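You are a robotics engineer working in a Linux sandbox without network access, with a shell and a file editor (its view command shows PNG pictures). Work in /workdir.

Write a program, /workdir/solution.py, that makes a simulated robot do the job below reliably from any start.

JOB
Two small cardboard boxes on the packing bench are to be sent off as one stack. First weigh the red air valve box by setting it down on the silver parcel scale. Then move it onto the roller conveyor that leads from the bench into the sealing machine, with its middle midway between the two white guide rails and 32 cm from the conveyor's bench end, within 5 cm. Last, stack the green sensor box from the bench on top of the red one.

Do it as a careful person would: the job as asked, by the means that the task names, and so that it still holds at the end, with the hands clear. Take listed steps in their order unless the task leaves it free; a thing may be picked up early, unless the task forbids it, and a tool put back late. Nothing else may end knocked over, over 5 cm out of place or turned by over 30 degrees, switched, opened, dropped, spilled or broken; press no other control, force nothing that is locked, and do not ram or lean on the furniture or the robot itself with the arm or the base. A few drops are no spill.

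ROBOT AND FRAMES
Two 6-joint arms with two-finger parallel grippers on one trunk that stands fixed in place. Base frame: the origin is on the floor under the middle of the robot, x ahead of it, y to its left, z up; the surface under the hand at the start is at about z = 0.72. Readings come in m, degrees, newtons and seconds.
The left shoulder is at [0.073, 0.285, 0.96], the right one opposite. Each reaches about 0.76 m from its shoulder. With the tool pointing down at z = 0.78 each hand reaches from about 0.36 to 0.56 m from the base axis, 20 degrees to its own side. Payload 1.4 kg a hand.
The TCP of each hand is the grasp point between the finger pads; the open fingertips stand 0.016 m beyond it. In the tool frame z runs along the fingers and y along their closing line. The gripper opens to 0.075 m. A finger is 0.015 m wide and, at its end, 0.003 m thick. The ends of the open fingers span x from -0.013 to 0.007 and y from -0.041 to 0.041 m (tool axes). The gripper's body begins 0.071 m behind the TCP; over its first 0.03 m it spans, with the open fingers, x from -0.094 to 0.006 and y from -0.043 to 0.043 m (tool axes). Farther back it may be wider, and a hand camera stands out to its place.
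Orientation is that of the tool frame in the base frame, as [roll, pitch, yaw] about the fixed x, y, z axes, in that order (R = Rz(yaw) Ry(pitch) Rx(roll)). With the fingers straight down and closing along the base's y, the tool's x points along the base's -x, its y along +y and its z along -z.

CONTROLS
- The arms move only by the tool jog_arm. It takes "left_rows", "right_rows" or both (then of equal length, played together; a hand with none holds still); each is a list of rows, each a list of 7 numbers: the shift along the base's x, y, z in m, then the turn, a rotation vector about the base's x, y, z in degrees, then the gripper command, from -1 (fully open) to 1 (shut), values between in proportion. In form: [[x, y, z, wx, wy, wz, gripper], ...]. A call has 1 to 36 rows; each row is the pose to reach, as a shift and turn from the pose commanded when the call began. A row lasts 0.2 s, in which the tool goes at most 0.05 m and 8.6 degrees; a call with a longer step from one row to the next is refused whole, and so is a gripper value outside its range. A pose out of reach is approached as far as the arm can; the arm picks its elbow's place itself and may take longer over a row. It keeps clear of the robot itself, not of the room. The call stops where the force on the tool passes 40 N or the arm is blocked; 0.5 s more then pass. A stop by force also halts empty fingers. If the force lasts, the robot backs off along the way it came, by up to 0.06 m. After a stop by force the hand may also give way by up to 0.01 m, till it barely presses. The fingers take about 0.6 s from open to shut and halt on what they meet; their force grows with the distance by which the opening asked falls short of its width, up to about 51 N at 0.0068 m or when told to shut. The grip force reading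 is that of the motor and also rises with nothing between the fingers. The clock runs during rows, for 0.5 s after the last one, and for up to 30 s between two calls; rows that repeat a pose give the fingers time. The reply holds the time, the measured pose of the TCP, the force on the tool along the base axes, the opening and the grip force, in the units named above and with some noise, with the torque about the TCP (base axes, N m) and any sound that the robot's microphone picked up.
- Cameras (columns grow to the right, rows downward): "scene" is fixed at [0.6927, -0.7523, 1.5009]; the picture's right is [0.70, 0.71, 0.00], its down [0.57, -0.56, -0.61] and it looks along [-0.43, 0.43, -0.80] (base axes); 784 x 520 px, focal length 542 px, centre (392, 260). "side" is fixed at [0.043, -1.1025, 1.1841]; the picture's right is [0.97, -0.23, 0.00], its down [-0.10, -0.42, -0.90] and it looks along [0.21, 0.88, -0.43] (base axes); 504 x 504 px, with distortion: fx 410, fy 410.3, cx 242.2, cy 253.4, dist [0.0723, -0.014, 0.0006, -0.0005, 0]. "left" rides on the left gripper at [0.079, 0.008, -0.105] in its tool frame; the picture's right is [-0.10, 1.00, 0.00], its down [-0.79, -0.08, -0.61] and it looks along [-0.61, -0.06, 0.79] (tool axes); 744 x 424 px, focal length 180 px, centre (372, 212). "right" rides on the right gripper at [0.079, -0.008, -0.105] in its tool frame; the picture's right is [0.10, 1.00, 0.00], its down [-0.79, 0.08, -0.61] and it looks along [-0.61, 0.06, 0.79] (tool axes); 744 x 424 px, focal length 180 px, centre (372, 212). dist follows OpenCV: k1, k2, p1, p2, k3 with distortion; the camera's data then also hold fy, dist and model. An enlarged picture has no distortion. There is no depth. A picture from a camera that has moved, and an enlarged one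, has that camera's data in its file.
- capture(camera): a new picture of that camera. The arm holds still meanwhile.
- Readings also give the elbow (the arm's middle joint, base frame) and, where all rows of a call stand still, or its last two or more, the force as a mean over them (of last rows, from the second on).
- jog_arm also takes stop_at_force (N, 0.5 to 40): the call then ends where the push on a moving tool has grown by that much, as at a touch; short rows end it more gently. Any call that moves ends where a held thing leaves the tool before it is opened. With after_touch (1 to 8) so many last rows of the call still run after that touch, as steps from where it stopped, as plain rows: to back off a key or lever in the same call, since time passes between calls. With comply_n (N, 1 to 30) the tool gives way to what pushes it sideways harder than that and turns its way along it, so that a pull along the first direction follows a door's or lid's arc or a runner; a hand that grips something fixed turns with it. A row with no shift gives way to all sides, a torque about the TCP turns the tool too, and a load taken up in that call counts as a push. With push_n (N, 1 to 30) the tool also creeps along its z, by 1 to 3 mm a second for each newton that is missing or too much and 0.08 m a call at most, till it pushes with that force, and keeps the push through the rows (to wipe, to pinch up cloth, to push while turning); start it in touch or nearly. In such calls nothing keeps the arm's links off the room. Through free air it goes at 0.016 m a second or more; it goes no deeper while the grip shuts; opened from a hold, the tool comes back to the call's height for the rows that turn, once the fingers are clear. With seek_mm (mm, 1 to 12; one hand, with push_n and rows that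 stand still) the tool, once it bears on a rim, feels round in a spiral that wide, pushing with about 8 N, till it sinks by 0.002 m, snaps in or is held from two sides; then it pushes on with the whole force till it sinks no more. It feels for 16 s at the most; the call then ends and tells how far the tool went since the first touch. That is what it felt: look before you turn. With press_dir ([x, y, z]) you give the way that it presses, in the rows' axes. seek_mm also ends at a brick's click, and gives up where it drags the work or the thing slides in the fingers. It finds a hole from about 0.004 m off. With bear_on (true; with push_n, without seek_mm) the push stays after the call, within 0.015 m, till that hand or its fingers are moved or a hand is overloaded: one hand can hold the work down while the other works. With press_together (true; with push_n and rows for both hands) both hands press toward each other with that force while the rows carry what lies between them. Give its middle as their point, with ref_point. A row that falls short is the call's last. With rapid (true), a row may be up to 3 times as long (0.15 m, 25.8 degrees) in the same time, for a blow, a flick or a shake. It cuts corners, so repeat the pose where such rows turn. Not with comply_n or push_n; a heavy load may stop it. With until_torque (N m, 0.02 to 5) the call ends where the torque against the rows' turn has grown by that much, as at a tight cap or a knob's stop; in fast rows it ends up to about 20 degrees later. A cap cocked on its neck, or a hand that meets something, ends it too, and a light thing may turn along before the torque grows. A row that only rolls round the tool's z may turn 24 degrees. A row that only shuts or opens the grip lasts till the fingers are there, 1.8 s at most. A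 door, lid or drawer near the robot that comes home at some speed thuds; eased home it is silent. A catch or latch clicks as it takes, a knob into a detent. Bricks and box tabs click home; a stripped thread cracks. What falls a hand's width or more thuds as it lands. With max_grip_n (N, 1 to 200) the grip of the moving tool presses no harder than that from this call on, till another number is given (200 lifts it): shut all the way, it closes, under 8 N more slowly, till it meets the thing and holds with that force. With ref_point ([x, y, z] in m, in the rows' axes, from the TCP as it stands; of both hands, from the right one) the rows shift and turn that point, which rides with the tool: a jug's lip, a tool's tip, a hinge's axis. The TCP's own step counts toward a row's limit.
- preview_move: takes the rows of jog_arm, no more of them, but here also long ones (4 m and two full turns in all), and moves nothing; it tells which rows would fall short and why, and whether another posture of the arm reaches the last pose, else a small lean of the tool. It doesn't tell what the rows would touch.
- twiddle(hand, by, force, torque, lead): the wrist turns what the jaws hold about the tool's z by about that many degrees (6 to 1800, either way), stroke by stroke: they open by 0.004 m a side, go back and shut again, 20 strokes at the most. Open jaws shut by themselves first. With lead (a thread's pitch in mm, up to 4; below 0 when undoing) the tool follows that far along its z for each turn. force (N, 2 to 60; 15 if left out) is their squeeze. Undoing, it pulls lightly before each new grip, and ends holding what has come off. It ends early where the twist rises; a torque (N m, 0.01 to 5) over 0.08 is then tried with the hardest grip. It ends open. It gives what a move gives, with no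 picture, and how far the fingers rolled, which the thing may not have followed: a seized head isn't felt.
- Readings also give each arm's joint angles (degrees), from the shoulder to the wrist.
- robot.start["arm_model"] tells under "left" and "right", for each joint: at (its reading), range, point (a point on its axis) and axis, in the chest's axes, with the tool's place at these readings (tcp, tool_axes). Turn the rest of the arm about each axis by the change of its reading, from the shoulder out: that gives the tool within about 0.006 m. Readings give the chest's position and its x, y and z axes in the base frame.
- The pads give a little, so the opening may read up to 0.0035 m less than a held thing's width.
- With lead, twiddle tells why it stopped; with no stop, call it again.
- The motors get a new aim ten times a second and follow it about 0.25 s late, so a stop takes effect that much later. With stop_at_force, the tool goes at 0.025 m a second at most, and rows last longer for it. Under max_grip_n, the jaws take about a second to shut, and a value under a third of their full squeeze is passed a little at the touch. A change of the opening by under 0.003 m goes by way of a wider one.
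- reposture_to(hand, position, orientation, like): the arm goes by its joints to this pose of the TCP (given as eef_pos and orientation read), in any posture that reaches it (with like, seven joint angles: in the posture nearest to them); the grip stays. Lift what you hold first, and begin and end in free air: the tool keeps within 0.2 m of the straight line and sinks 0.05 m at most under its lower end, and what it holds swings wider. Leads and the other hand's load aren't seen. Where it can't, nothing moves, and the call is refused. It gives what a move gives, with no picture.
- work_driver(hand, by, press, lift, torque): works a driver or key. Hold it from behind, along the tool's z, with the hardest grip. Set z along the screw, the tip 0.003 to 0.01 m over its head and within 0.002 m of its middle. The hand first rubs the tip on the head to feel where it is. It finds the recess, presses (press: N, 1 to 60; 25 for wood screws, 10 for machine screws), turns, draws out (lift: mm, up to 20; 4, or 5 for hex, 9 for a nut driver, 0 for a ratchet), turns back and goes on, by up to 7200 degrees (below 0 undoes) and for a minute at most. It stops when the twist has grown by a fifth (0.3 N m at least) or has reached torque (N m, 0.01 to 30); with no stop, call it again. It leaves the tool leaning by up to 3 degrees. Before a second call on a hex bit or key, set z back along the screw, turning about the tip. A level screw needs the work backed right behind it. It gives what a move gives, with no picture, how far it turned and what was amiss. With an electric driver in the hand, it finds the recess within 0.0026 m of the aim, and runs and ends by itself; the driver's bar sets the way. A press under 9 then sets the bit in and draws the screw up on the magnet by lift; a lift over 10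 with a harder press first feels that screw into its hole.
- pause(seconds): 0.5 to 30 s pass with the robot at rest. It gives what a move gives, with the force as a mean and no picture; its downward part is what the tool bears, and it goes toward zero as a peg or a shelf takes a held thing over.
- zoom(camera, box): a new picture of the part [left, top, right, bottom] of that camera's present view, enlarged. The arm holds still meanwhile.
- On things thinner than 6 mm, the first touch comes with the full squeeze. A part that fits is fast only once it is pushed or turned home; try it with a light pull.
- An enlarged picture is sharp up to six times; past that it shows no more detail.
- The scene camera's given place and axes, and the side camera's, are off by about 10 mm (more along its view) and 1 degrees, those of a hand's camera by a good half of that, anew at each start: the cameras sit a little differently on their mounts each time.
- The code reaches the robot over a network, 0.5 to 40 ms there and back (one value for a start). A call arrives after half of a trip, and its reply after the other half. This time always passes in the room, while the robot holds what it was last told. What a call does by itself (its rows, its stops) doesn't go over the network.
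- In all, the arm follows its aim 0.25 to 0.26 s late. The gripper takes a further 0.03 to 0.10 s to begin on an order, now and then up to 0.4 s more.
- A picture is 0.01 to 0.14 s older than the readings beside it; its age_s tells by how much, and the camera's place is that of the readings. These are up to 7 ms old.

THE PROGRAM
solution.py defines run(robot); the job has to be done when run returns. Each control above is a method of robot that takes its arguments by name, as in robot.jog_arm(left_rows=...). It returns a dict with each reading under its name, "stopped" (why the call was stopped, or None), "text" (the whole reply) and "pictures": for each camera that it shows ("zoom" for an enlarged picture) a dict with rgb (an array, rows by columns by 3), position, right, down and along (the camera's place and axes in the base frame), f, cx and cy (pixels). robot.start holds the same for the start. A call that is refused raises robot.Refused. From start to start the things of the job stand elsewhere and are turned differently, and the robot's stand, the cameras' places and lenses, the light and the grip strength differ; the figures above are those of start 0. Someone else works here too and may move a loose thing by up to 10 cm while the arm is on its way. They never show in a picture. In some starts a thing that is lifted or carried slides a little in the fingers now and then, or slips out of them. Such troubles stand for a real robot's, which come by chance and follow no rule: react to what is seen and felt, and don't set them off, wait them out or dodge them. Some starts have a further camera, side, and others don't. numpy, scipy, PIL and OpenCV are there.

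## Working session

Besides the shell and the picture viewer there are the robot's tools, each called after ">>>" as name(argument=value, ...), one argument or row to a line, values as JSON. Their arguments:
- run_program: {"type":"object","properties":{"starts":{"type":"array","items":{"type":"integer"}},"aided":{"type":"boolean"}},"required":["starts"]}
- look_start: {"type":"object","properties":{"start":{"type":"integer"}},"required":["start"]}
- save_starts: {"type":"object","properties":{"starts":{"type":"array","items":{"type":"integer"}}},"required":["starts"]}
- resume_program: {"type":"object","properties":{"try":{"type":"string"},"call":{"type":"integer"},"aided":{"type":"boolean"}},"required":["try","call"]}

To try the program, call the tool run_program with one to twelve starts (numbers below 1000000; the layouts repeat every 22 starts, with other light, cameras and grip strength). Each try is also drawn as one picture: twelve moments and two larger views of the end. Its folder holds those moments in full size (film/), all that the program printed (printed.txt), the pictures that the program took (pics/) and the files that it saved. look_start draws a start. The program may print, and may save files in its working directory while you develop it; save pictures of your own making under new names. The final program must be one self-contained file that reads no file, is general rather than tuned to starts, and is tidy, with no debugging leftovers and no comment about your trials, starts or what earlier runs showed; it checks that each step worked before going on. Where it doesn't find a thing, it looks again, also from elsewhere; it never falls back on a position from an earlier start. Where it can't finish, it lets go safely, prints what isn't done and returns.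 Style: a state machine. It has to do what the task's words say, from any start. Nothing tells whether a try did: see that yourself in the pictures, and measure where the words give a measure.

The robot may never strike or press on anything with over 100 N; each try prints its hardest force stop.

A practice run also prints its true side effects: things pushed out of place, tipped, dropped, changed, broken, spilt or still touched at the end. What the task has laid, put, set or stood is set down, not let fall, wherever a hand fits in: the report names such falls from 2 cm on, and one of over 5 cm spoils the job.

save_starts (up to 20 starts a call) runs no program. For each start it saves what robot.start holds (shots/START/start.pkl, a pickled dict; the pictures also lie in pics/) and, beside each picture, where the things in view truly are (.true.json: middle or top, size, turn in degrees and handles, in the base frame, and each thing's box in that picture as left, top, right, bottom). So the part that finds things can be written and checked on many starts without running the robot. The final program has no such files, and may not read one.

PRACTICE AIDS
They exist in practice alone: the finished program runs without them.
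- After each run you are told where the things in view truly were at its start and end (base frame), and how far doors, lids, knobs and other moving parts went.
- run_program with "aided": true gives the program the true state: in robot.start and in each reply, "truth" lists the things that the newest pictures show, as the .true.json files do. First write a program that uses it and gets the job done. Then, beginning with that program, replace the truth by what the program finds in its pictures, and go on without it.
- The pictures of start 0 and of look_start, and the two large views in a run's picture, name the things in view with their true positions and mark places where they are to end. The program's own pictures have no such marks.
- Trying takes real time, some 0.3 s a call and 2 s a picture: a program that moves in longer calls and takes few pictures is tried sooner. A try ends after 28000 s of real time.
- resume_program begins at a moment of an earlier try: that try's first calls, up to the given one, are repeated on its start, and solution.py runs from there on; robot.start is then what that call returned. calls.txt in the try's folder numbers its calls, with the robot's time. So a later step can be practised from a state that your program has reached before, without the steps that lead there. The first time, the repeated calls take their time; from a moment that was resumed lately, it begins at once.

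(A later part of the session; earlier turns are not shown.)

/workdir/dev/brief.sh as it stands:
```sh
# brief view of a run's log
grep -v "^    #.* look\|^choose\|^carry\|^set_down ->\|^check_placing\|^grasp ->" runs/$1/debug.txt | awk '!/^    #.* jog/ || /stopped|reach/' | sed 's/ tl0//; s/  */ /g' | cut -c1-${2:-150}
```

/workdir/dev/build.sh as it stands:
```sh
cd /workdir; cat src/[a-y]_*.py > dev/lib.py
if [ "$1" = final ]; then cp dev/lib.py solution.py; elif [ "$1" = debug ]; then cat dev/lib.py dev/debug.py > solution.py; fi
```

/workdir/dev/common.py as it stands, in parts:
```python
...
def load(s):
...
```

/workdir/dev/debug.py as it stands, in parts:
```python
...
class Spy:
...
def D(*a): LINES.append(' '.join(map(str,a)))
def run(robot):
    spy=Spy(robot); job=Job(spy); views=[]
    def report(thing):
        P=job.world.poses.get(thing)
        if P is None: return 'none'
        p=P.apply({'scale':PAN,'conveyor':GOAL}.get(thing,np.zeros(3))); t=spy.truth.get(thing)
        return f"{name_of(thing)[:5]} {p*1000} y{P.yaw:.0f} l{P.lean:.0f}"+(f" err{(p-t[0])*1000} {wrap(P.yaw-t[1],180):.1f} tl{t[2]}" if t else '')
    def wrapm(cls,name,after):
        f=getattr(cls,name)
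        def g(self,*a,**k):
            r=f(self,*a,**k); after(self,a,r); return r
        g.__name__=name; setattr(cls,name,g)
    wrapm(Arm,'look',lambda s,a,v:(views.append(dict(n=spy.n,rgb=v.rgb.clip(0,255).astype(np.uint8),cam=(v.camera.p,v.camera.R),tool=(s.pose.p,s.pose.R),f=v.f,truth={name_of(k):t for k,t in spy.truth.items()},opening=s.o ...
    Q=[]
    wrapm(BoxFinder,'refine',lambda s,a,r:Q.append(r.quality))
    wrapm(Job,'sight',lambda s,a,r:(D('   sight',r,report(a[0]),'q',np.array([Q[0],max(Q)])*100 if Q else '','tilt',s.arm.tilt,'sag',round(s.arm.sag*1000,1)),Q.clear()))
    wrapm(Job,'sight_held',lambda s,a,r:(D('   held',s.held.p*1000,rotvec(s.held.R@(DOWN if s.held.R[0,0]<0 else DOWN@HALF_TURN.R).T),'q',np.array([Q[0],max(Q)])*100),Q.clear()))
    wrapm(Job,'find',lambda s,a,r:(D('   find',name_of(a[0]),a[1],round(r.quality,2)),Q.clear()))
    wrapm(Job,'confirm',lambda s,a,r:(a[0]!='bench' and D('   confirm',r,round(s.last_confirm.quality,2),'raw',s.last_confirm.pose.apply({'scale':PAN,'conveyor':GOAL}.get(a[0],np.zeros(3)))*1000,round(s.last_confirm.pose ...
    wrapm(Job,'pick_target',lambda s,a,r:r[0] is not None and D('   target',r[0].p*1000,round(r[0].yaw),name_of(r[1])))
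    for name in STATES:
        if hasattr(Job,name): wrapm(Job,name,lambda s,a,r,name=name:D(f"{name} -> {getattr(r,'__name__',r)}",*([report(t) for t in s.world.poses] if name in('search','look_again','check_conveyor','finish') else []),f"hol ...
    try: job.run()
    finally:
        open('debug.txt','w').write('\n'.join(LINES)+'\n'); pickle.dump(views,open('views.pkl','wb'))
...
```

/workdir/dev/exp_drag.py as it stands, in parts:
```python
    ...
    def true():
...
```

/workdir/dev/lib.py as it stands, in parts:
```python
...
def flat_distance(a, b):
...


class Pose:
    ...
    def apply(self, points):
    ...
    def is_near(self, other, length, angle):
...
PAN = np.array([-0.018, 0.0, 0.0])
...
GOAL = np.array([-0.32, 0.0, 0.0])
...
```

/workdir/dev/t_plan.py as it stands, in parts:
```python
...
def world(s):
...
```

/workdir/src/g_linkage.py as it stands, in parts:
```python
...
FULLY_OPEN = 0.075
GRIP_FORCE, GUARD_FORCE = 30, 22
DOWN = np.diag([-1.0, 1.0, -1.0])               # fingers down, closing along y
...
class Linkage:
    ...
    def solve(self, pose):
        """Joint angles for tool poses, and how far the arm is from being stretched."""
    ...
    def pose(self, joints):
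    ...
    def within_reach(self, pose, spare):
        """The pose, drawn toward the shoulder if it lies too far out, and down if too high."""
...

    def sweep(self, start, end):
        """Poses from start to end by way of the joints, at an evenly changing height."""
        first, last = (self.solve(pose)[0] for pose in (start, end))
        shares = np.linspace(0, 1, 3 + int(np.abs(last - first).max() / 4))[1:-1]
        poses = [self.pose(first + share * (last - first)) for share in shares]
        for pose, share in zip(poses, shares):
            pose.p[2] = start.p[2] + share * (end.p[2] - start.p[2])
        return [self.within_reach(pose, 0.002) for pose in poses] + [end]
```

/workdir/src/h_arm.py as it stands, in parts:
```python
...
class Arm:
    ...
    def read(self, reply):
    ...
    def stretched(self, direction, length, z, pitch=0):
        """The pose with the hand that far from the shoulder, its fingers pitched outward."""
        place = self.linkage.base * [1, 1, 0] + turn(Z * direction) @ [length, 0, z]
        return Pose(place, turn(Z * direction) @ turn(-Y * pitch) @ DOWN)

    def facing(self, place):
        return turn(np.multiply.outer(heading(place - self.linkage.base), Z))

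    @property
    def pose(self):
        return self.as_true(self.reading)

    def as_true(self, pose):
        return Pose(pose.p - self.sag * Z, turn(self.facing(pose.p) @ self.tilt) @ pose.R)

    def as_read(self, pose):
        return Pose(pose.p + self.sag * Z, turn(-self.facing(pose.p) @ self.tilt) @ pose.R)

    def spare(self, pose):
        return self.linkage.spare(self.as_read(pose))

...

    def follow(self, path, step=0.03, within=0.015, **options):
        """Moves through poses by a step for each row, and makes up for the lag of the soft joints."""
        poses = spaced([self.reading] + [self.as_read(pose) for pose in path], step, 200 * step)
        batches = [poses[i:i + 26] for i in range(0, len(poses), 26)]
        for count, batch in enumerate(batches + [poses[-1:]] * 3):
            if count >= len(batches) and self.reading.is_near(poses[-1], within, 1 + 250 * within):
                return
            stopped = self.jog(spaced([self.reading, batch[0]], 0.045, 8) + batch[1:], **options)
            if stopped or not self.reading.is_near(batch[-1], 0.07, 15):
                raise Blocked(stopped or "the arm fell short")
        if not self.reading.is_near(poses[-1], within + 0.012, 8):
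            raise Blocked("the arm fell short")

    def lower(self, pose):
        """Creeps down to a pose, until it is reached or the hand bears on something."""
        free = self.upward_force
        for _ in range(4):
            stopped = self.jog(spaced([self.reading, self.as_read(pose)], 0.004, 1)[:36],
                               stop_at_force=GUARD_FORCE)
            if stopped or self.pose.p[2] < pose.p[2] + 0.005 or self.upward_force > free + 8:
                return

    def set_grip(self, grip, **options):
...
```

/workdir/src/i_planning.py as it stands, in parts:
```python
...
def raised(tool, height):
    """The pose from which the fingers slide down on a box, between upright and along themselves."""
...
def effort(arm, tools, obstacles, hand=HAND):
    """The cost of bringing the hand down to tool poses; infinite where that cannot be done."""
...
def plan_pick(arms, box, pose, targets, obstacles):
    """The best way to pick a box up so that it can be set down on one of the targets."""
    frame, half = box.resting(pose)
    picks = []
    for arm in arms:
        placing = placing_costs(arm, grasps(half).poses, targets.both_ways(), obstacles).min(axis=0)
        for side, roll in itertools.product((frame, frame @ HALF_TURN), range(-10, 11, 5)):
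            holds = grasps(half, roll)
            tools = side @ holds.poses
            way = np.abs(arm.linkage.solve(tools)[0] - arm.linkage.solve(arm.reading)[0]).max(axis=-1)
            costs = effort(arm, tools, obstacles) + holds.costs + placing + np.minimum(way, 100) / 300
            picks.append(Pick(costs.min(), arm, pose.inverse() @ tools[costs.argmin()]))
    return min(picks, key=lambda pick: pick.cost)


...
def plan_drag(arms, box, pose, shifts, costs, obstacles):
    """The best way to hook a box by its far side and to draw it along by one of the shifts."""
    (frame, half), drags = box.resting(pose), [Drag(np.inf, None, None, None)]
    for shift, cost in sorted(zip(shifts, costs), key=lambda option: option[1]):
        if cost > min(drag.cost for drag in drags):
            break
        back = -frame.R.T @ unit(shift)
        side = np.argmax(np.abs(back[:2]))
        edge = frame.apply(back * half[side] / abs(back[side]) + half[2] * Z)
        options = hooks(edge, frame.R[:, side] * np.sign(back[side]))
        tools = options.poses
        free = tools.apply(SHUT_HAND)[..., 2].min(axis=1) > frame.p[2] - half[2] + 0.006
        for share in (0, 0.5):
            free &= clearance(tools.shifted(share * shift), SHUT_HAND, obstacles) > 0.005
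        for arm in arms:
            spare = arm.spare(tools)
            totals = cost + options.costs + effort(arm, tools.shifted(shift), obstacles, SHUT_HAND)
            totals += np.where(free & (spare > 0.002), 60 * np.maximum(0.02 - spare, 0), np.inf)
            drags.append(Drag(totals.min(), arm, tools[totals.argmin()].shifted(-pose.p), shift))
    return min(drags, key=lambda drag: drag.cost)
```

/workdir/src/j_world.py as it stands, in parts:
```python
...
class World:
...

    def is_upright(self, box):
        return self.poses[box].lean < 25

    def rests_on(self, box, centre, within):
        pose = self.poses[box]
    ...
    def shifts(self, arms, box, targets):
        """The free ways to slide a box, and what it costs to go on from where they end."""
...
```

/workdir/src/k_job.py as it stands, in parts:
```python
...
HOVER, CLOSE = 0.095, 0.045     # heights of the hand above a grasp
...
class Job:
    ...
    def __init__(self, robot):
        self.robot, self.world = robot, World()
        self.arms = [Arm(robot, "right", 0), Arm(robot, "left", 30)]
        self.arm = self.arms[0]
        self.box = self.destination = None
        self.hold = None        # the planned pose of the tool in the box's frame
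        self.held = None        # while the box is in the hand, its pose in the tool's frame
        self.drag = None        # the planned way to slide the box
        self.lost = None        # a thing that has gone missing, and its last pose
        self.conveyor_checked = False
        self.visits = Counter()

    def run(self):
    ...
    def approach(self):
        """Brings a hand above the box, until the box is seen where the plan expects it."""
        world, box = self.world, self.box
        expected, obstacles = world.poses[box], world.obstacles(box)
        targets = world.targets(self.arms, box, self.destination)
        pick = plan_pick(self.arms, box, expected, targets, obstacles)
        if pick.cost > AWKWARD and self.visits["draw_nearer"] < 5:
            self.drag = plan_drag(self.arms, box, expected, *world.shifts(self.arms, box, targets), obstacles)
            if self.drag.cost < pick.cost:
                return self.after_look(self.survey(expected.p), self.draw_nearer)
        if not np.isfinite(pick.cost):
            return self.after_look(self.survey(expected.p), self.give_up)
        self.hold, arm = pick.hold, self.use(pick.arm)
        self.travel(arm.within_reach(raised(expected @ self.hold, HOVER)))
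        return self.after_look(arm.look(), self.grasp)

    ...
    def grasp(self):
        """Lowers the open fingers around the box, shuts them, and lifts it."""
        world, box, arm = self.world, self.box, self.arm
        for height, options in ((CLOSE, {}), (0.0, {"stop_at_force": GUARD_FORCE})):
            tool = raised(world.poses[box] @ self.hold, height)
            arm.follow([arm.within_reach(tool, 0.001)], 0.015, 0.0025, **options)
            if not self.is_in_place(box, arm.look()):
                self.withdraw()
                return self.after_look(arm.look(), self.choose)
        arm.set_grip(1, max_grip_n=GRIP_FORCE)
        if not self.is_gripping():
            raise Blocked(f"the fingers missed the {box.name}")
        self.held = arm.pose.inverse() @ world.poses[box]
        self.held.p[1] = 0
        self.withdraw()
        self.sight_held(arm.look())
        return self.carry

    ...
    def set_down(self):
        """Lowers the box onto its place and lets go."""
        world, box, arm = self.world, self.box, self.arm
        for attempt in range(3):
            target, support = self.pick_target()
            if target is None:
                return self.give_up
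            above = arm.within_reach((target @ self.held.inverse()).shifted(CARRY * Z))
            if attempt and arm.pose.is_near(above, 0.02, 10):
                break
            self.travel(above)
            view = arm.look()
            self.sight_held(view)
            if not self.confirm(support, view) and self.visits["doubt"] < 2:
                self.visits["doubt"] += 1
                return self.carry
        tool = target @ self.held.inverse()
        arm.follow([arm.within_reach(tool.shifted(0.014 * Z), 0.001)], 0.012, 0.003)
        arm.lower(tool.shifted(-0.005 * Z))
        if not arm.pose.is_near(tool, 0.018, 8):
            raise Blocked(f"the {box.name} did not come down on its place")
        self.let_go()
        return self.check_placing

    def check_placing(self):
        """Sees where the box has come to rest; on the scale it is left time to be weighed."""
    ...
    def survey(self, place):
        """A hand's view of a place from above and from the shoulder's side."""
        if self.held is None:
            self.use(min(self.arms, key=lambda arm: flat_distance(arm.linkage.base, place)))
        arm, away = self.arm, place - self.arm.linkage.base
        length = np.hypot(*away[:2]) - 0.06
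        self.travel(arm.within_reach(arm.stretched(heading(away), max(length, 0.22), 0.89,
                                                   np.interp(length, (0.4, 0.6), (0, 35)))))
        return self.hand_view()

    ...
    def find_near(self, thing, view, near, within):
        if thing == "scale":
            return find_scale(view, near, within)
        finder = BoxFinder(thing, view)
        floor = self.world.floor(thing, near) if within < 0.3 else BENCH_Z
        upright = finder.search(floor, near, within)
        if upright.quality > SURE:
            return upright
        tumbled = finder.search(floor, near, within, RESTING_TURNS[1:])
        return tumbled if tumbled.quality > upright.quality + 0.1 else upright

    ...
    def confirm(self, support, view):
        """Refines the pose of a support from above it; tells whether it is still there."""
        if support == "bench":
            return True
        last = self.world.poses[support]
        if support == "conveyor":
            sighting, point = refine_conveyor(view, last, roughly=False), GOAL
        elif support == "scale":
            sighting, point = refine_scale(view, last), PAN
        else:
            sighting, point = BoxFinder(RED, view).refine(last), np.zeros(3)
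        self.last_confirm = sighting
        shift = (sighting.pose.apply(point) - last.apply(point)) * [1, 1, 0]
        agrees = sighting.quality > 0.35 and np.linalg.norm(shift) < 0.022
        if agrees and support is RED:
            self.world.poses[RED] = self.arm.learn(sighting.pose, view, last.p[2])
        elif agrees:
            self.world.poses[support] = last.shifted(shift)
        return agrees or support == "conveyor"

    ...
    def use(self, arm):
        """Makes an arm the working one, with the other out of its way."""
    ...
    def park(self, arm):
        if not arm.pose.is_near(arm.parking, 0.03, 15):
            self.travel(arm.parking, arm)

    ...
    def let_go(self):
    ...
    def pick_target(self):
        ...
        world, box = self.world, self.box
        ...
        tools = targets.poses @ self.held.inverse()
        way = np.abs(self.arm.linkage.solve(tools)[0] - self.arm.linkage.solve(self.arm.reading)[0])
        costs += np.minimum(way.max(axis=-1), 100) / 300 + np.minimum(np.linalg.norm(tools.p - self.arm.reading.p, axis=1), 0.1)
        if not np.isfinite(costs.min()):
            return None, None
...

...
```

```bash
cd /workdir; sh dev/brief.sh 014_start12 170 | tail -45; echo; sh dev/brief.sh 014_start14 170
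```

```text
 target [ 568.4 -488.3 765. ] 120 scale
 held [-0.7 -0.1 -1.4] [-0.1 19.9 0.1] q [99.4 99.4]
 confirm True 0.88 raw [ 566.9 -490.1 745.6] 2.5 scale [ 566.9 -490.1 740. ] y-0 l0 err[ 4.9 -8.1 -0. ] -0.2
 target [ 566.9 -490.1 765. ] 120 scale
 #30 jog r 3 p [ 572.3 -491.4 768.9] F [ 0.3 -0.3 -0.1] o 74.8 0.1 ["right hand out of reach, appro:row 1 (row 1: the arm can't take that pose from this posture; short by
 sight True red b [ 569. -489.1 765. ] y122 l0 err[ 4. -6.1 0. ] -0.0 q [98.2 98.2] tilt [-0.3 3.1 0. ] sag 3.0
 sight True red b [ 568.8 -489.3 765. ] y122 l0 err[ 3.8 -6.3 0. ] -0.2 q [98.7 98.7] tilt [-0.1 3. 0. ] sag 2.9
approach -> grasp hold [0. 0. 1.1] [180. -0. -20.]
 sight True red b [ 568.4 -492. 765. ] y122 l0 err[ 3.4 -9. 0. ] -0.4 q [98.3 98.3] tilt [-0.1 2.7 0. ] sag 3.7
 sight True red b [ 568.4 -492.5 765. ] y122 l0 err[ 3.4 -9.5 0. ] -0.3 q [94.6 94.6] tilt [-0.3 2.9 0. ] sag 4.7
 held [-3.8 -0.2 -5.8] [-0.7 19.3 -0.1] q [98.7 98.7]
 target [ 136.7 -594.6 745. ] 1 conveyor
 target [ 136.7 -594.6 745. ] 1 conveyor
 held [-3.7 -0. -6.2] [-0.8 19.2 -0.1] q [99.7 99.7]
 confirm True 0.56 raw [ 117.5 -600.7 720. ] 0.5 conve [ 117.5 -600.7 720. ] y1 l0 err[ -7.5 -14.7 0. ] 1.0
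 target [ 123.8 -600.6 745. ] 1 conveyor
 sight True red b [ 128.3 -595.5 745. ] y1 l0 err[ -3.7 -15.5 0. ] -0.8 q [99.2 99.2] tilt [0. 2.7 0. ] sag 6.1
 sight True green [ 684.6 -159.8 742. ] y-72 l0 err[1.6 0.2 0. ] 0.1 q [44.5 93.2] tilt [-1.6 3.6 0. ] sag 2.7
approach -> choose 
 sight True green [ 684.4 -157.5 742. ] y-71 l0 err[1.4 2.5 0. ] 1.2 q [99.7 99.7] tilt [-1.8 3.7 0. ] sag 4.7
approach -> draw_nearer drag 2.3 [-133. -43.6 0. ] [35.2 11.5 17.6] [-161.9 50. 180. ]
 sight True green [ 683.2 -159.8 742. ] y-71 l0 err[0.2 0.2 0. ] 1.1 q [93.6 93.6] tilt [-1.6 4.1 0. ] sag 10.3
 sight True green [ 683.7 -160.3 742. ] y-71 l0 err[ 0.7 -0.3 0. ] 0.9 q [71.6 71.6] tilt [-1.5 4.5 0. ] sag 11.9
 sight True green [ 657.5 -170. 742. ] y-70 l0 err[ 0.5 -2. 0. ] 1.8 q [78.3 78.3] tilt [-1.5 4.6 0. ] sag 13.1
 sight True green [ 625.8 -181.1 742. ] y-71 l0 err[ 0.8 -1.1 0. ] 1.4 q [83.9 83.9] tilt [-1.4 3.9 0. ] sag 11.6
 sight True green [ 594.7 -191.5 742. ] y-70 l0 err[ 0.7 -1.5 0. ] 1.6 q [84.6 84.6] tilt [-1.4 3.8 0. ] sag 11.6
 sight True green [ 561.7 -202.9 742. ] y-70 l0 err[-0.3 -1.9 0. ] 2.0 q [83. 83.] tilt [-1.4 3.8 0. ] sag 11.2
 sight True green [ 550.2 -203.5 742. ] y-72 l0 err[1.2 1.5 0. ] -0.1 q [ 5.3 94.4] tilt [-1.9 2.8 0. ] sag 1.9
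draw_nearer -> choose 
 sight True green [ 554. -203.5 742. ] y-73 l0 err[5. 1.5 0. ] -0.9 q [98.7 98.7] tilt [0.3 1.1 0. ] sag 1.2
approach -> grasp hold [0. 0. 5.] [-0. 0. 0.]
 sight True green [ 553.1 -203.6 742. ] y-73 l0 err[4.1 1.4 0. ] -0.7 q [88.7 88.7] tilt [0.3 0.5 0. ] sag 0.8
 sight True green [ 551.3 -205.9 742. ] y-73 l0 err[ 2.3 -0.9 0. ] -0.9 q [95.4 95.4] tilt [0.1 0.5 0. ] sag -0.0
 held [-2.8 -0.2 -1.5] [-0.5 -0.1 -0. ] q [91.4 91.4]
 target [ 128.3 -595.5 790. ] -179 red box
 held [-2.5 0.4 2.6] [ 1.1 -1.4 -0.4] q [91.6 91.6]
 sight True red b [ 126.5 -598.1 745. ] y1 l0 err[ -5.5 -18.1 0. ] -0.9 q [98.7 98.7] tilt [-0. 3.2 0. ] sag 10.3
 target [ 126.5 -598.1 790. ] -179 red box
 held [-1.9 0.1 0.7] [ 1.4 -1.8 -0.6] q [97.2 97.2]
 confirm True 0.99 raw [ 125.5 -598.4 744.4] 0.3 red b [ 125.1 -598.6 745. ] y1 l0 err[ -6.9 -18.6 0. ] -0.8
 target [ 125.1 -598.6 790. ] -179 red box
 sight True green [ 130.8 -601.6 790. ] y-179 l0 err[ -5.2 -20.6 0. ] -1.4 q [95. 95.] tilt [1.2 0.7 0. ] sag 9.5
 sight True green [ 131.2 -603. 790. ] y-179 l0 err[ -4.8 -22. 0. ] -1.5 q [94.7 94.7] tilt [ 1.2 -0.6 0. ] sag 10.1
 sight True red b [ 124.7 -601.4 745. ] y1 l0 err[ -7.3 -21.4 0. ] -0.5 q [98.1 98.1] tilt [-1. 1.5 0. ] sag 11.3
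finish -> None red b [ 124.7 -601.4 745. ] y1 l0 err[ -7.3 -21.4 0. ] -0.5 green [ 131.2 -603. 790. ] y-179 l0 err[ -4.8 -22. 0. ] -1.5 tl0 scale [ 566.9 -490.1 740. ] y-

 find red box scene 0.87
 find green box scene 0.96
 find scale scene 0.98
 find conveyor scene 0.87
search -> check_conveyor red b [ 412.2 -217.8 747. ] y88 l0 err[-1.8 6.2 0. ] -0.6 green [ 636.9 -178. 742. ] y-86 l0 err[-1.1 8. 0. ] 0.1 tl0 scale [ 511.3 -507.8 740. ]
check_conveyor -> choose red b [ 412.1 -211.1 747. ] y88 l0 err[-1.9 12.9 0. ] -0.6 green [ 636.8 -171.3 742. ] y-86 l0 err[-1.2 14.7 0. ] 0.1 tl0 scale [ 511.2 -501.1 74
 sight True red b [ 422.9 -222.6 747. ] y90 l0 err[8.9 1.4 0. ] 1.4 q [96.9 96.9] tilt [ 2.4 -4.4 0. ] sag 1.1
approach -> grasp hold [0. 0. 0.] [-0. 0. 0.]
 sight True red b [ 419.1 -224.9 747. ] y90 l0 err[ 5.1 -0.9 0. ] 1.2 q [98.3 98.3] tilt [ 1.4 -3.7 0. ] sag 0.5
 #10 jog r 4 p [ 424.2 -223.3 791. ] F [-1.2 0.2 1.5] o 75.0 0.0 stopped in row 4 (right hand): the force on the tool changed by as much as was asked; the commanded pose 
recover -> choose 
 sight True red b [ 421.4 -224.7 747. ] y90 l0 err[ 7.4 -0.7 0. ] 2.1 q [99.1 99.1] tilt [ 1.4 -3.6 0. ] sag 0.1
approach -> grasp hold [0. 0. 0.] [-0. 0. 0.]
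 sight True red b [ 419.1 -225.2 747. ] y90 l0 err[ 5.1 -1.2 0. ] 2.0 q [98.4 98.4] tilt [ 1.4 -3. 0. ] sag 0.5
 #19 jog r 3 p [ 422.7 -223.8 788.9] F [0.9 0.3 0.3] o 75.0 0.0 stopped in row 3 (right hand): the force on the tool changed by as much as was asked; the commanded pose n
recover -> choose 
 sight True red b [ 421.1 -225.1 747. ] y90 l0 err[ 7.1 -1.1 0. ] 1.0 q [98.8 98.8] tilt [ 1.5 -3.3 0. ] sag 0.2
approach -> grasp hold [0. 0. 0.] [-0. 0. 0.]
 sight True red b [ 418.9 -225.1 747. ] y90 l0 err[ 4.9 -1.1 0. ] 1.1 q [96.4 96.4] tilt [ 1.5 -3.2 0. ] sag 0.6
 sight True red b [ 417.7 -224.3 747. ] y90 l0 err[ 3.7 -0.3 0. ] 1.2 q [96.9 96.9] tilt [ 1.5 -2.9 0. ] sag 0.6
 held [-1.3 0.5 -2.2] [ 0.1 -0.1 -0.1] q [98.6 98.6]
 target [ 511.2 -501.1 765. ] 90 scale
 held [-1.4 0.4 -2.3] [ 0.3 -0.2 -0. ] q [98.9 98.9]
 sight True scale [ 521.7 -510. 740. ] y2 l0 err[9.7 2. 0. ] 2.4 q tilt [ 4.1 -5.4 0. ] sag 0.6
 target [ 521.7 -510. 765. ] 90 scale
 held [-1.4 0.4 -2.2] [ 0.3 -0.1 -0. ] q [99.4 99.4]
 confirm True 0.96 raw [ 520.3 -506.7 740. ] 3.5 scale [ 520.3 -506.7 740. ] y2 l0 err[8.3 5.3 0. ] 2.4
 target [ 520.3 -506.7 765. ] 90 scale
 sight True red b [ 523. -508.1 765. ] y90 l0 err[6. 5.9 0. ] 2.2 q [97.5 97.5] tilt [ 2.4 -3.5 0. ] sag 1.0
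 sight True red b [ 524.8 -507.8 765. ] y90 l0 err[7.8 6.2 0. ] 2.2 q [95.6 95.6] tilt [ 3.4 -3.1 0. ] sag 1.7
approach -> grasp hold [0. 0. 1.7] [ 0. 0. 10.]
 sight True red b [ 521.8 -510.4 765. ] y90 l0 err[4.8 3.6 0. ] 1.9 q [91.1 91.1] tilt [ 3.2 -3.1 0. ] sag 0.4
 sight True red b [ 520.1 -510.7 765. ] y90 l0 err[3.1 3.3 0. ] 1.8 q [98.7 98.7] tilt [ 2.9 -3.2 0. ] sag 0.5
 held [-1.4 0.4 -1.9] [ 0.2 -11.8 0.6] q [86.8 86.8]
 target [ 81.5 -578.1 745. ] 0 conveyor
 target [ 81.5 -578.1 745. ] 0 conveyor
 held [-1.5 0.3 3.6] [ -1.3 -10.8 -0.4] q [99.4 99.4]
 confirm True 0.56 raw [ 76.3 -583.7 725.2] 1.6 conve [ 76.3 -583.7 720. ] y-0 l0 err[1.3 2.3 0. ] -0.1
 target [ 82.6 -583.8 745. ] 0 conveyor
 sight True red b [ 84.3 -588. 745. ] y0 l0 err[4.3 3. 0. ] 2.3 q [98.5 98.5] tilt [ 3.6 -3.6 0. ] sag 7.0
 sight True green [ 641.2 -186.1 742. ] y-85 l0 err[ 3.2 -0.1 0. ] 0.6 q [95.2 95.2] tilt [ 2.6 -1. 0. ] sag -2.4
approach -> draw_nearer drag 2.2 [-139.6 -9.9 0. ] [37.8 2.7 15.6] [-175.9 45. -180. ]
 sight True green [ 642.1 -186.9 742. ] y-86 l0 err[ 4.1 -0.9 0. ] 0.1 q [90. 90.] tilt [ 2. -0.5 0. ] sag -2.8
 sight True green [ 642.6 -186.7 742. ] y-86 l0 err[ 4.6 -0.7 0. ] 0.2 q [82.4 82.4] tilt [ 2. -0.3 0. ] sag -2.4
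 sight True green [ 615.4 -188.8 742. ] y-85 l0 err[4.4 2.2 0. ] 1.1 q [84. 84.] tilt [ 1.8 -1. 0. ] sag -3.0
 sight True green [ 582.5 -192.5 742. ] y-85 l0 err[4.5 2.5 0. ] 1.8 q [81.9 81.9] tilt [ 1.8 -1.4 0. ] sag -3.8
 sight True green [ 549.1 -193.8 742. ] y-85 l0 err[4.1 2.2 0. ] 1.7 q [78.8 78.8] tilt [ 1.8 -1.6 0. ] sag -4.5
 sight True green [ 516.1 -195.6 742. ] y-85 l0 err[4.1 1.4 0. ] 1.7 q [79.1 79.1] tilt [ 1.7 -1.9 0. ] sag -4.8
 sight True green [ 495.7 -204.1 742. ] y-87 l0 err[ 3.7 -4.1 0. ] 1.4 q [ 8. 97.5] tilt [ 1.2 -1.8 0. ] sag -0.2
draw_nearer -> choose 
 sight True green [ 499.3 -200.4 742. ] y-86 l0 err[ 7.3 -0.4 0. ] 2.0 q [99.9 99.9] tilt [ 0. -3.2 0. ] sag -0.8
approach -> grasp hold [-0. 0. 5.] [180. 0. 0.]
 sight True green [ 497. -198.4 742. ] y-86 l0 err[5. 1.6 0. ] 2.1 q [99.8 99.8] tilt [ 0.1 -3.3 0. ] sag -1.0
 sight True green [ 495.2 -196.8 742. ] y-86 l0 err[3.2 3.2 0. ] 1.7 q [95. 95.] tilt [ 0.2 -2.8 0. ] sag -0.7
 held [-1.1 0.1 2.1] [0.9 0.4 0.6] q [89.4 89.4]
 target [ 84.3 -588. 790. ] -180 red box
 held [-0.2 -0.4 8.2] [-0.8 -5.5 0.1] q [98.5 98.5]
 sight True red b [ 80.5 -584.3 745. ] y-0 l0 err[0.5 6.7 0. ] 1.9 q [97.8 97.8] tilt [ 2.6 -1.2 0. ] sag 5.1
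 target [ 80.5 -584.3 790. ] 180 red box
 held [-0.8 -0.4 9.7] [-0.8 -6.9 0.1] q [89.8 89.8]
 confirm True 0.95 raw [ 83. -586.5 744.7] 1.2 red b [ 84.9 -586.6 745. ] y-1 l0 err[4.9 4.4 0. ] 1.4
 target [ 84.9 -586.6 790. ] 179 red box
 sight True green [ 84.1 -592.9 790. ] y179 l0 err[3.1 2.1 0. ] 2.4 q [80. 80.] tilt [ 1.2 -3.9 0. ] sag 4.8
 sight True green [ 83.3 -595.8 790. ] y179 l0 err[ 2.3 -0.8 0. ] 2.2 q [79.6 79.6] tilt [ 0.6 -6.2 0. ] sag 6.3
 sight True red b [ 80.8 -595.1 745. ] y1 l0 err[ 0.8 -4.1 0. ] 2.7 q [81.2 81.2] tilt [ 1. -6.7 0. ] sag 9.3
finish -> None red b [ 80.8 -595.1 745. ] y1 l0 err[ 0.8 -4.1 0. ] 2.7 green [ 83.3 -595.8 790. ] y179 l0 err[ 2.3 -0.8 0. ] 2.2 tl0 scale [ 520.3 -506.7 740. ] y2 l0 err
```

View /workdir/runs/014_start12/film.png

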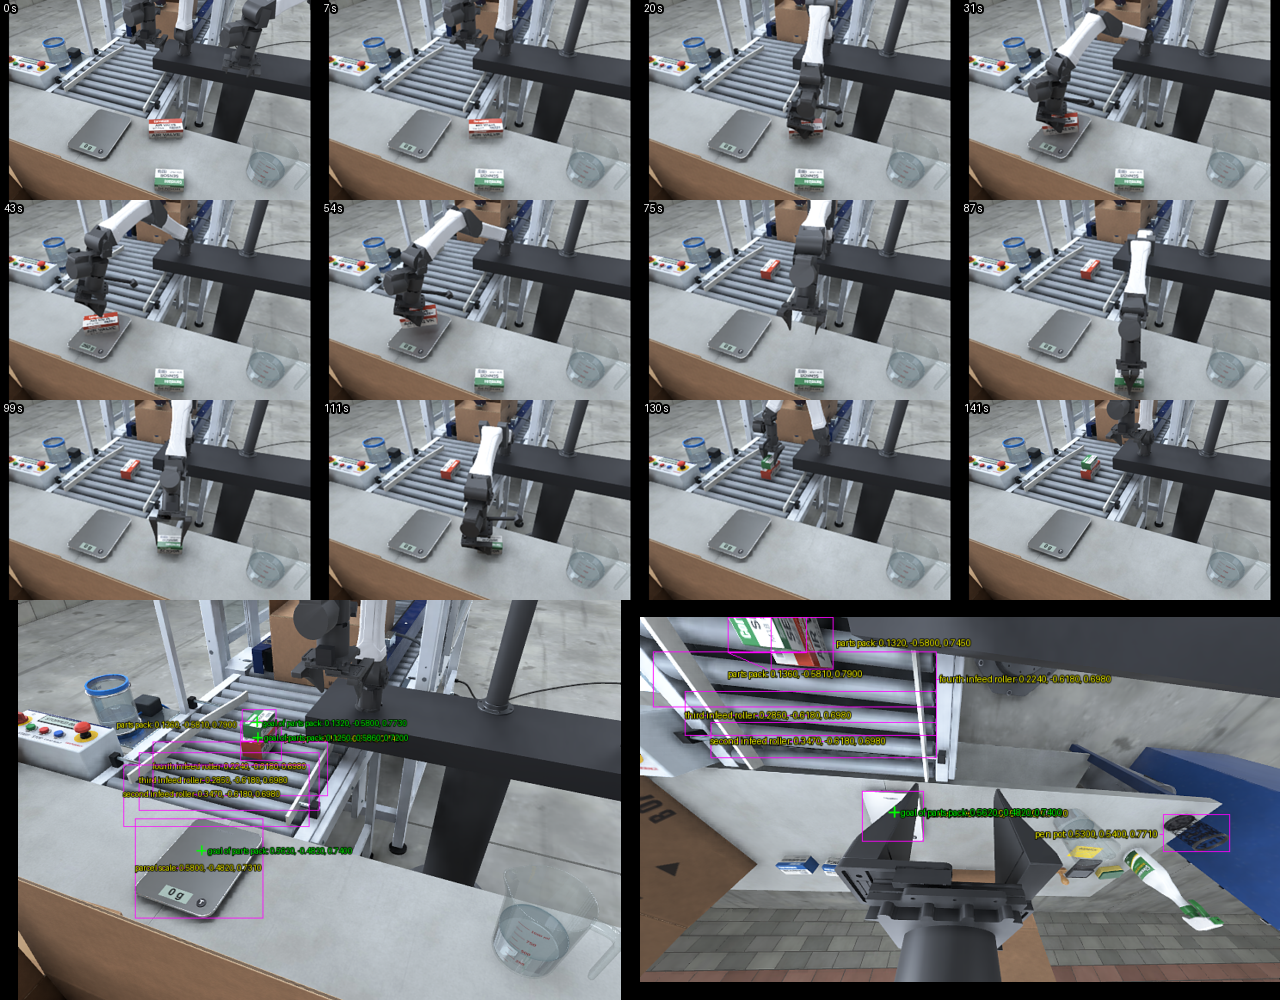

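```bash
cd /workdir; cat dev/common.py | head -40; python - <<'E'
import json,glob,os,numpy as np
for s in range(22):
    T={}
    for f in glob.glob(f'shots/{s}/**/*.true.json',recursive=True):
        d=json.load(open(f))
        for t in (d['things'] if isinstance(d,dict) else d):
            c=t.get('centre') or t.get('top')
            T[(t['name'],tuple(np.round(c,2)))]=t
    out=[]
    for (n,c),t in T.items():
        if 'roller' in n or 'tare' in n or n=='parcel scale' or 'trigger' in n: continue
        if n=='parts pack': n='RED' if max(t['size'])>0.11 else 'GREEN'
        out.append(f"{n.split()[-1]}({c[0]:.2f},{c[1]:.2f})")
    print(s,' '.join(sorted(out)))
print({t['name']:t['size'] for t in T.values() if 'size' in t and 'roller' not in t['name']})
E
```

```text
import pickle, json, glob, numpy as np, cv2
from scipy.spatial.transform import Rotation as Rot
def load(s):
    return pickle.load(open(f'/workdir/shots/{s}/start.pkl','rb'))
_T={}
def truth(s):
    L=s%22
    if L in _T: return _T[L]
    th={}
    for k in range(L,1000,22):
        for f in glob.glob(f'/workdir/shots/{k}/pics/*.true.json'):
            for t in json.load(open(f))['things']:
                n=t['name']
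                if n=='parts pack': n='red' if t['size'][0]>0.11 else 'green'
                th[n]=t
    _T[L]=th
    return th
0 GREEN(0.61,-0.36) RED(0.39,-0.29) conveyor(0.02,-0.54) jug(0.45,0.18) pan(0.46,-0.53)
1 GREEN(0.59,-0.36) RED(0.45,-0.23) conveyor(0.02,-0.59) jug(0.45,0.13) pan(0.42,-0.55)
2 GREEN(0.73,-0.23) RED(0.56,-0.24) conveyor(0.08,-0.54) jug(0.50,0.18) pan(0.55,-0.50)
3 GREEN(0.54,0.35) RED(0.44,0.15) a-twelve(0.63,0.52) conveyor(0.36,-0.33) jug(0.19,0.52) pan(0.60,0.05)
4 GREEN(0.55,-0.28) RED(0.42,-0.29) conveyor(0.02,-0.54) jug(0.45,0.18) pan(0.42,-0.50)
5 GREEN(0.31,0.39) RED(0.38,0.22) a-twelve(0.12,0.66) conveyor(0.54,-0.12) pan(0.57,0.31)
6 GREEN(0.59,-0.09) RED(0.52,-0.29) conveyor(0.08,-0.54) jug(0.50,0.18) pan(0.51,-0.44)
7 GREEN(0.44,-0.26) RED(0.48,-0.14) bottle(0.63,0.57) card(0.64,0.35) conveyor(0.02,-0.54) jug(0.45,0.18) pan(0.46,-0.45) pot(0.43,0.59)
8 GREEN(0.60,-0.25) RED(0.44,-0.38) conveyor(0.08,-0.54) jug(0.50,0.18) pan(0.51,-0.54)
9 GREEN(0.68,-0.16) RED(0.52,-0.26) conveyor(0.12,-0.54) jug(0.55,0.18) pan(0.56,-0.44)
10 GREEN(0.66,-0.25) RED(0.48,-0.27) conveyor(0.12,-0.54) jug(0.55,0.18) pan(0.56,-0.46)
11 GREEN(0.54,-0.26) RED(0.38,-0.22) conveyor(0.02,-0.54) jug(0.45,0.18) pan(0.43,-0.50)
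12 GREEN(0.68,-0.16) RED(0.48,-0.24) conveyor(0.12,-0.59) jug(0.55,0.13) pan(0.56,-0.48)
13 GREEN(0.56,0.25) RED(0.45,0.18) a-twelve(0.63,0.52) conveyor(0.36,-0.33) jug(0.19,0.52) pan(0.68,0.05)
14 GREEN(0.64,-0.19) RED(0.41,-0.22) conveyor(0.08,-0.59) jug(0.50,0.13) pan(0.51,-0.51)
15 GREEN(0.66,-0.32) RED(0.43,-0.25) conveyor(0.08,-0.54) jug(0.50,0.18) pan(0.51,-0.56)
16 GREEN(0.50,0.23) RED(0.43,0.17) conveyor(0.36,-0.33) jug(0.19,0.52) pan(0.62,-0.01)
17 GREEN(0.61,-0.21) RED(0.50,-0.18) conveyor(0.12,-0.49) jug(0.55,0.23) pan(0.53,-0.45)
18 GREEN(0.55,-0.08) RED(0.47,-0.22) conveyor(0.02,-0.54) jug(0.45,0.18) pan(0.46,-0.43)
19 GREEN(0.57,-0.31) RED(0.43,-0.42) conveyor(0.02,-0.69) jug(0.45,0.03) pan(0.52,-0.65)
20 GREEN(0.30,0.38) RED(0.34,0.28) a-twelve(0.12,0.66) conveyor(0.54,-0.12) pan(0.57,0.31) parcel(0.53,0.60)
21 GREEN(0.67,-0.20) RED(0.46,-0.16) bottle(0.68,0.52) card(0.68,0.30) conveyor(0.08,-0.59) jug(0.50,0.13) pan(0.51,-0.50) pot(0.48,0.54)
{'parts pack': [0.09, 0.055, 0.04], 'parcel scale pan': [0.146, 0.14], 'infeed conveyor': [0.12, 0.14], 'pen pot': [0.08, 0.08, 0.098], 'measuring jug': [0.173, 0.12, 0.145], 'spray bottle': [0.111, 0.058, 0.27], 'dispatch card': [0.127, 0.076, 0.002], 'parcel scale': [0.17, 0.22, 0.018]}
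```

```bash
cd /workdir; python - <<'E'
import re
def sub(f,a,b,n=1):
    s=open(f).read(); assert s.count(a)>=1,(f,a); open(f,'w').write(s.replace(a,b) if n==0 else s.replace(a,b,n))
k='src/k_job.py'
sub(k,'''        for height, options in ((CLOSE, {}), (0.0, {"stop_at_force": GUARD_FORCE})):
            tool = raised(world.poses[box] @ self.hold, height)
            arm.follow([arm.within_reach(tool, 0.001)], 0.015, 0.0025, **options)
''','''        for height, step in ((CLOSE, 0.015), (0.0, 0.006)):
            tool = raised(world.poses[box] @ self.hold, height)
            arm.follow([arm.within_reach(tool, 0.001)], step, 0.0025)
''')
sub(k,'''            if not self.confirm(support, view) and self.visits["doubt"] < 2:
                self.visits["doubt"] += 1
                return self.carry
''','''            if not self.confirm(support, view) and self.second_looks < 2:
                self.second_looks += 1
                return self.carry
''')
sub(k,'''        self.conveyor_checked = False
''','''        self.conveyor_checked = False
        self.second_looks = 0   # taken from beside the place for the box in the hand
''')
sub(k,'''        self.held.p[1] = 0
''','''        self.held.p[1], self.second_looks = 0, 0
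''')
sub(k,'''        self.last_confirm = sighting
''','')
sub(k,'''            self.drag = plan_drag(self.arms, box, expected, *world.shifts(self.arms, box, targets), obstacles)
''','''            shifts, costs = world.shifts(self.arms, box, targets)
            self.drag = plan_drag(self.arms, box, expected, shifts, costs, obstacles)
''')
sub(k,'''                self.let_go()
            self.park(arm)
''','''                self.let_go()
            arm.set_grip(-1)
            self.park(arm)
''')
sub(k,'''            self.use(min(self.arms, key=lambda arm: flat_distance(arm.linkage.base, place)))
''','''            self.use(min(self.arms, key=lambda arm: flat_distance(arm.linkage.base, place)
                         + 0.08 * arm.is_parked))
''')
sub(k,'''        if not arm.pose.is_near(arm.parking, 0.03, 15):
''','''        if not arm.is_parked:
''')
sub(k,'''        way = np.abs(self.arm.linkage.solve(tools)[0] - self.arm.linkage.solve(self.arm.reading)[0])
        costs += np.minimum(way.max(axis=-1), 100) / 300 + np.minimum(np.linalg.norm(tools.p - self.arm.reading.p, axis=1), 0.1)
''','''        costs += self.arm.way_cost(tools) + np.minimum(np.linalg.norm(tools.p - self.arm.pose.p, axis=1), 0.1)
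''')
sub(k,"return tumbled if tumbled.quality > upright.quality + 0.1 else upright","return tumbled if tumbled.quality > upright.quality + 0.2 else upright")
h='src/h_arm.py'
sub(h,'''    def as_true(self, pose):''','''    @property
    def is_parked(self):
        return self.pose.is_near(self.parking, 0.03, 15)

    def as_true(self, pose):''')
sub(h,'''    def sweep(self, start, end):''','''    def way_cost(self, poses):
        """A small cost that grows with the turn of the joints on the way to each pose."""
        turns = self.linkage.solve(poses)[0] - self.linkage.solve(self.reading)[0]
        return np.minimum(np.abs(turns).max(axis=-1), 100) / 300

    def sweep(self, start, end):''')
sub(h,'''            if stopped or self.pose.p[2] < pose.p[2] + 0.005 or self.upward_force > free + 8:
                return
''','''            left = self.pose.p[2] - pose.p[2]       # the joints' friction alone may stop a call
            if left < (0.01 if stopped else 0.005) or self.upward_force > free + 8:
                return
''')
sub(h,"def follow(self, path, step=0.03, within=0.015, **options):","def follow(self, path, step=0.03, within=0.015):")
sub(h,"0.045, 8) + batch[1:], **options)","0.045, 8) + batch[1:])")
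sub('src/g_linkage.py',"GRIP_FORCE, GUARD_FORCE = 30, 22","GRIP_FORCE, GUARD_FORCE = 30, 30")
p='src/i_planning.py'
sub(p,'''            way = np.abs(arm.linkage.solve(tools)[0] - arm.linkage.solve(arm.reading)[0]).max(axis=-1)
            costs = effort(arm, tools, obstacles) + holds.costs + placing + np.minimum(way, 100) / 300
''','''            costs = effort(arm, tools, obstacles) + holds.costs + placing + arm.way_cost(tools)
''')
sub(p,'''            totals += np.where(free & (spare > 0.002), 60 * np.maximum(0.02 - spare, 0), np.inf)
''','''            totals += np.where(free & (spare > 0.002), 60 * np.maximum(0.02 - spare, 0), np.inf)
            totals += 1.0 * arm.is_parked
''')
sub('src/j_world.py','''    def is_upright(self, box):
        return self.poses[box].lean < 25

''','')
d='dev/debug.py'
sub(d,'''    wrapm(Job,'confirm',lambda s,a,r:(a[0]!='bench' and D('   confirm',r,round(s.last_confirm.quality,2),'raw',s.last_confirm.pose.apply({'scale':PAN,'conveyor':GOAL}.get(a[0],np.zeros(3)))*1000,round(s.last_confirm.pose.lean,1),report(a[0])),Q.clear()))''',
'''    for fn in ('refine_conveyor','refine_scale'):
        def g(*a,f=globals()[fn],**k):
            r=f(*a,**k); Q.append(r.quality); return r
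        globals()[fn]=g
    wrapm(Job,'confirm',lambda s,a,r:(a[0]!='bench' and D('   confirm',r,round(Q[-1],2),report(a[0])),Q.clear()))''')
E
sh dev/build.sh debug; python -c "import solution"
```

```text
(no output)
```

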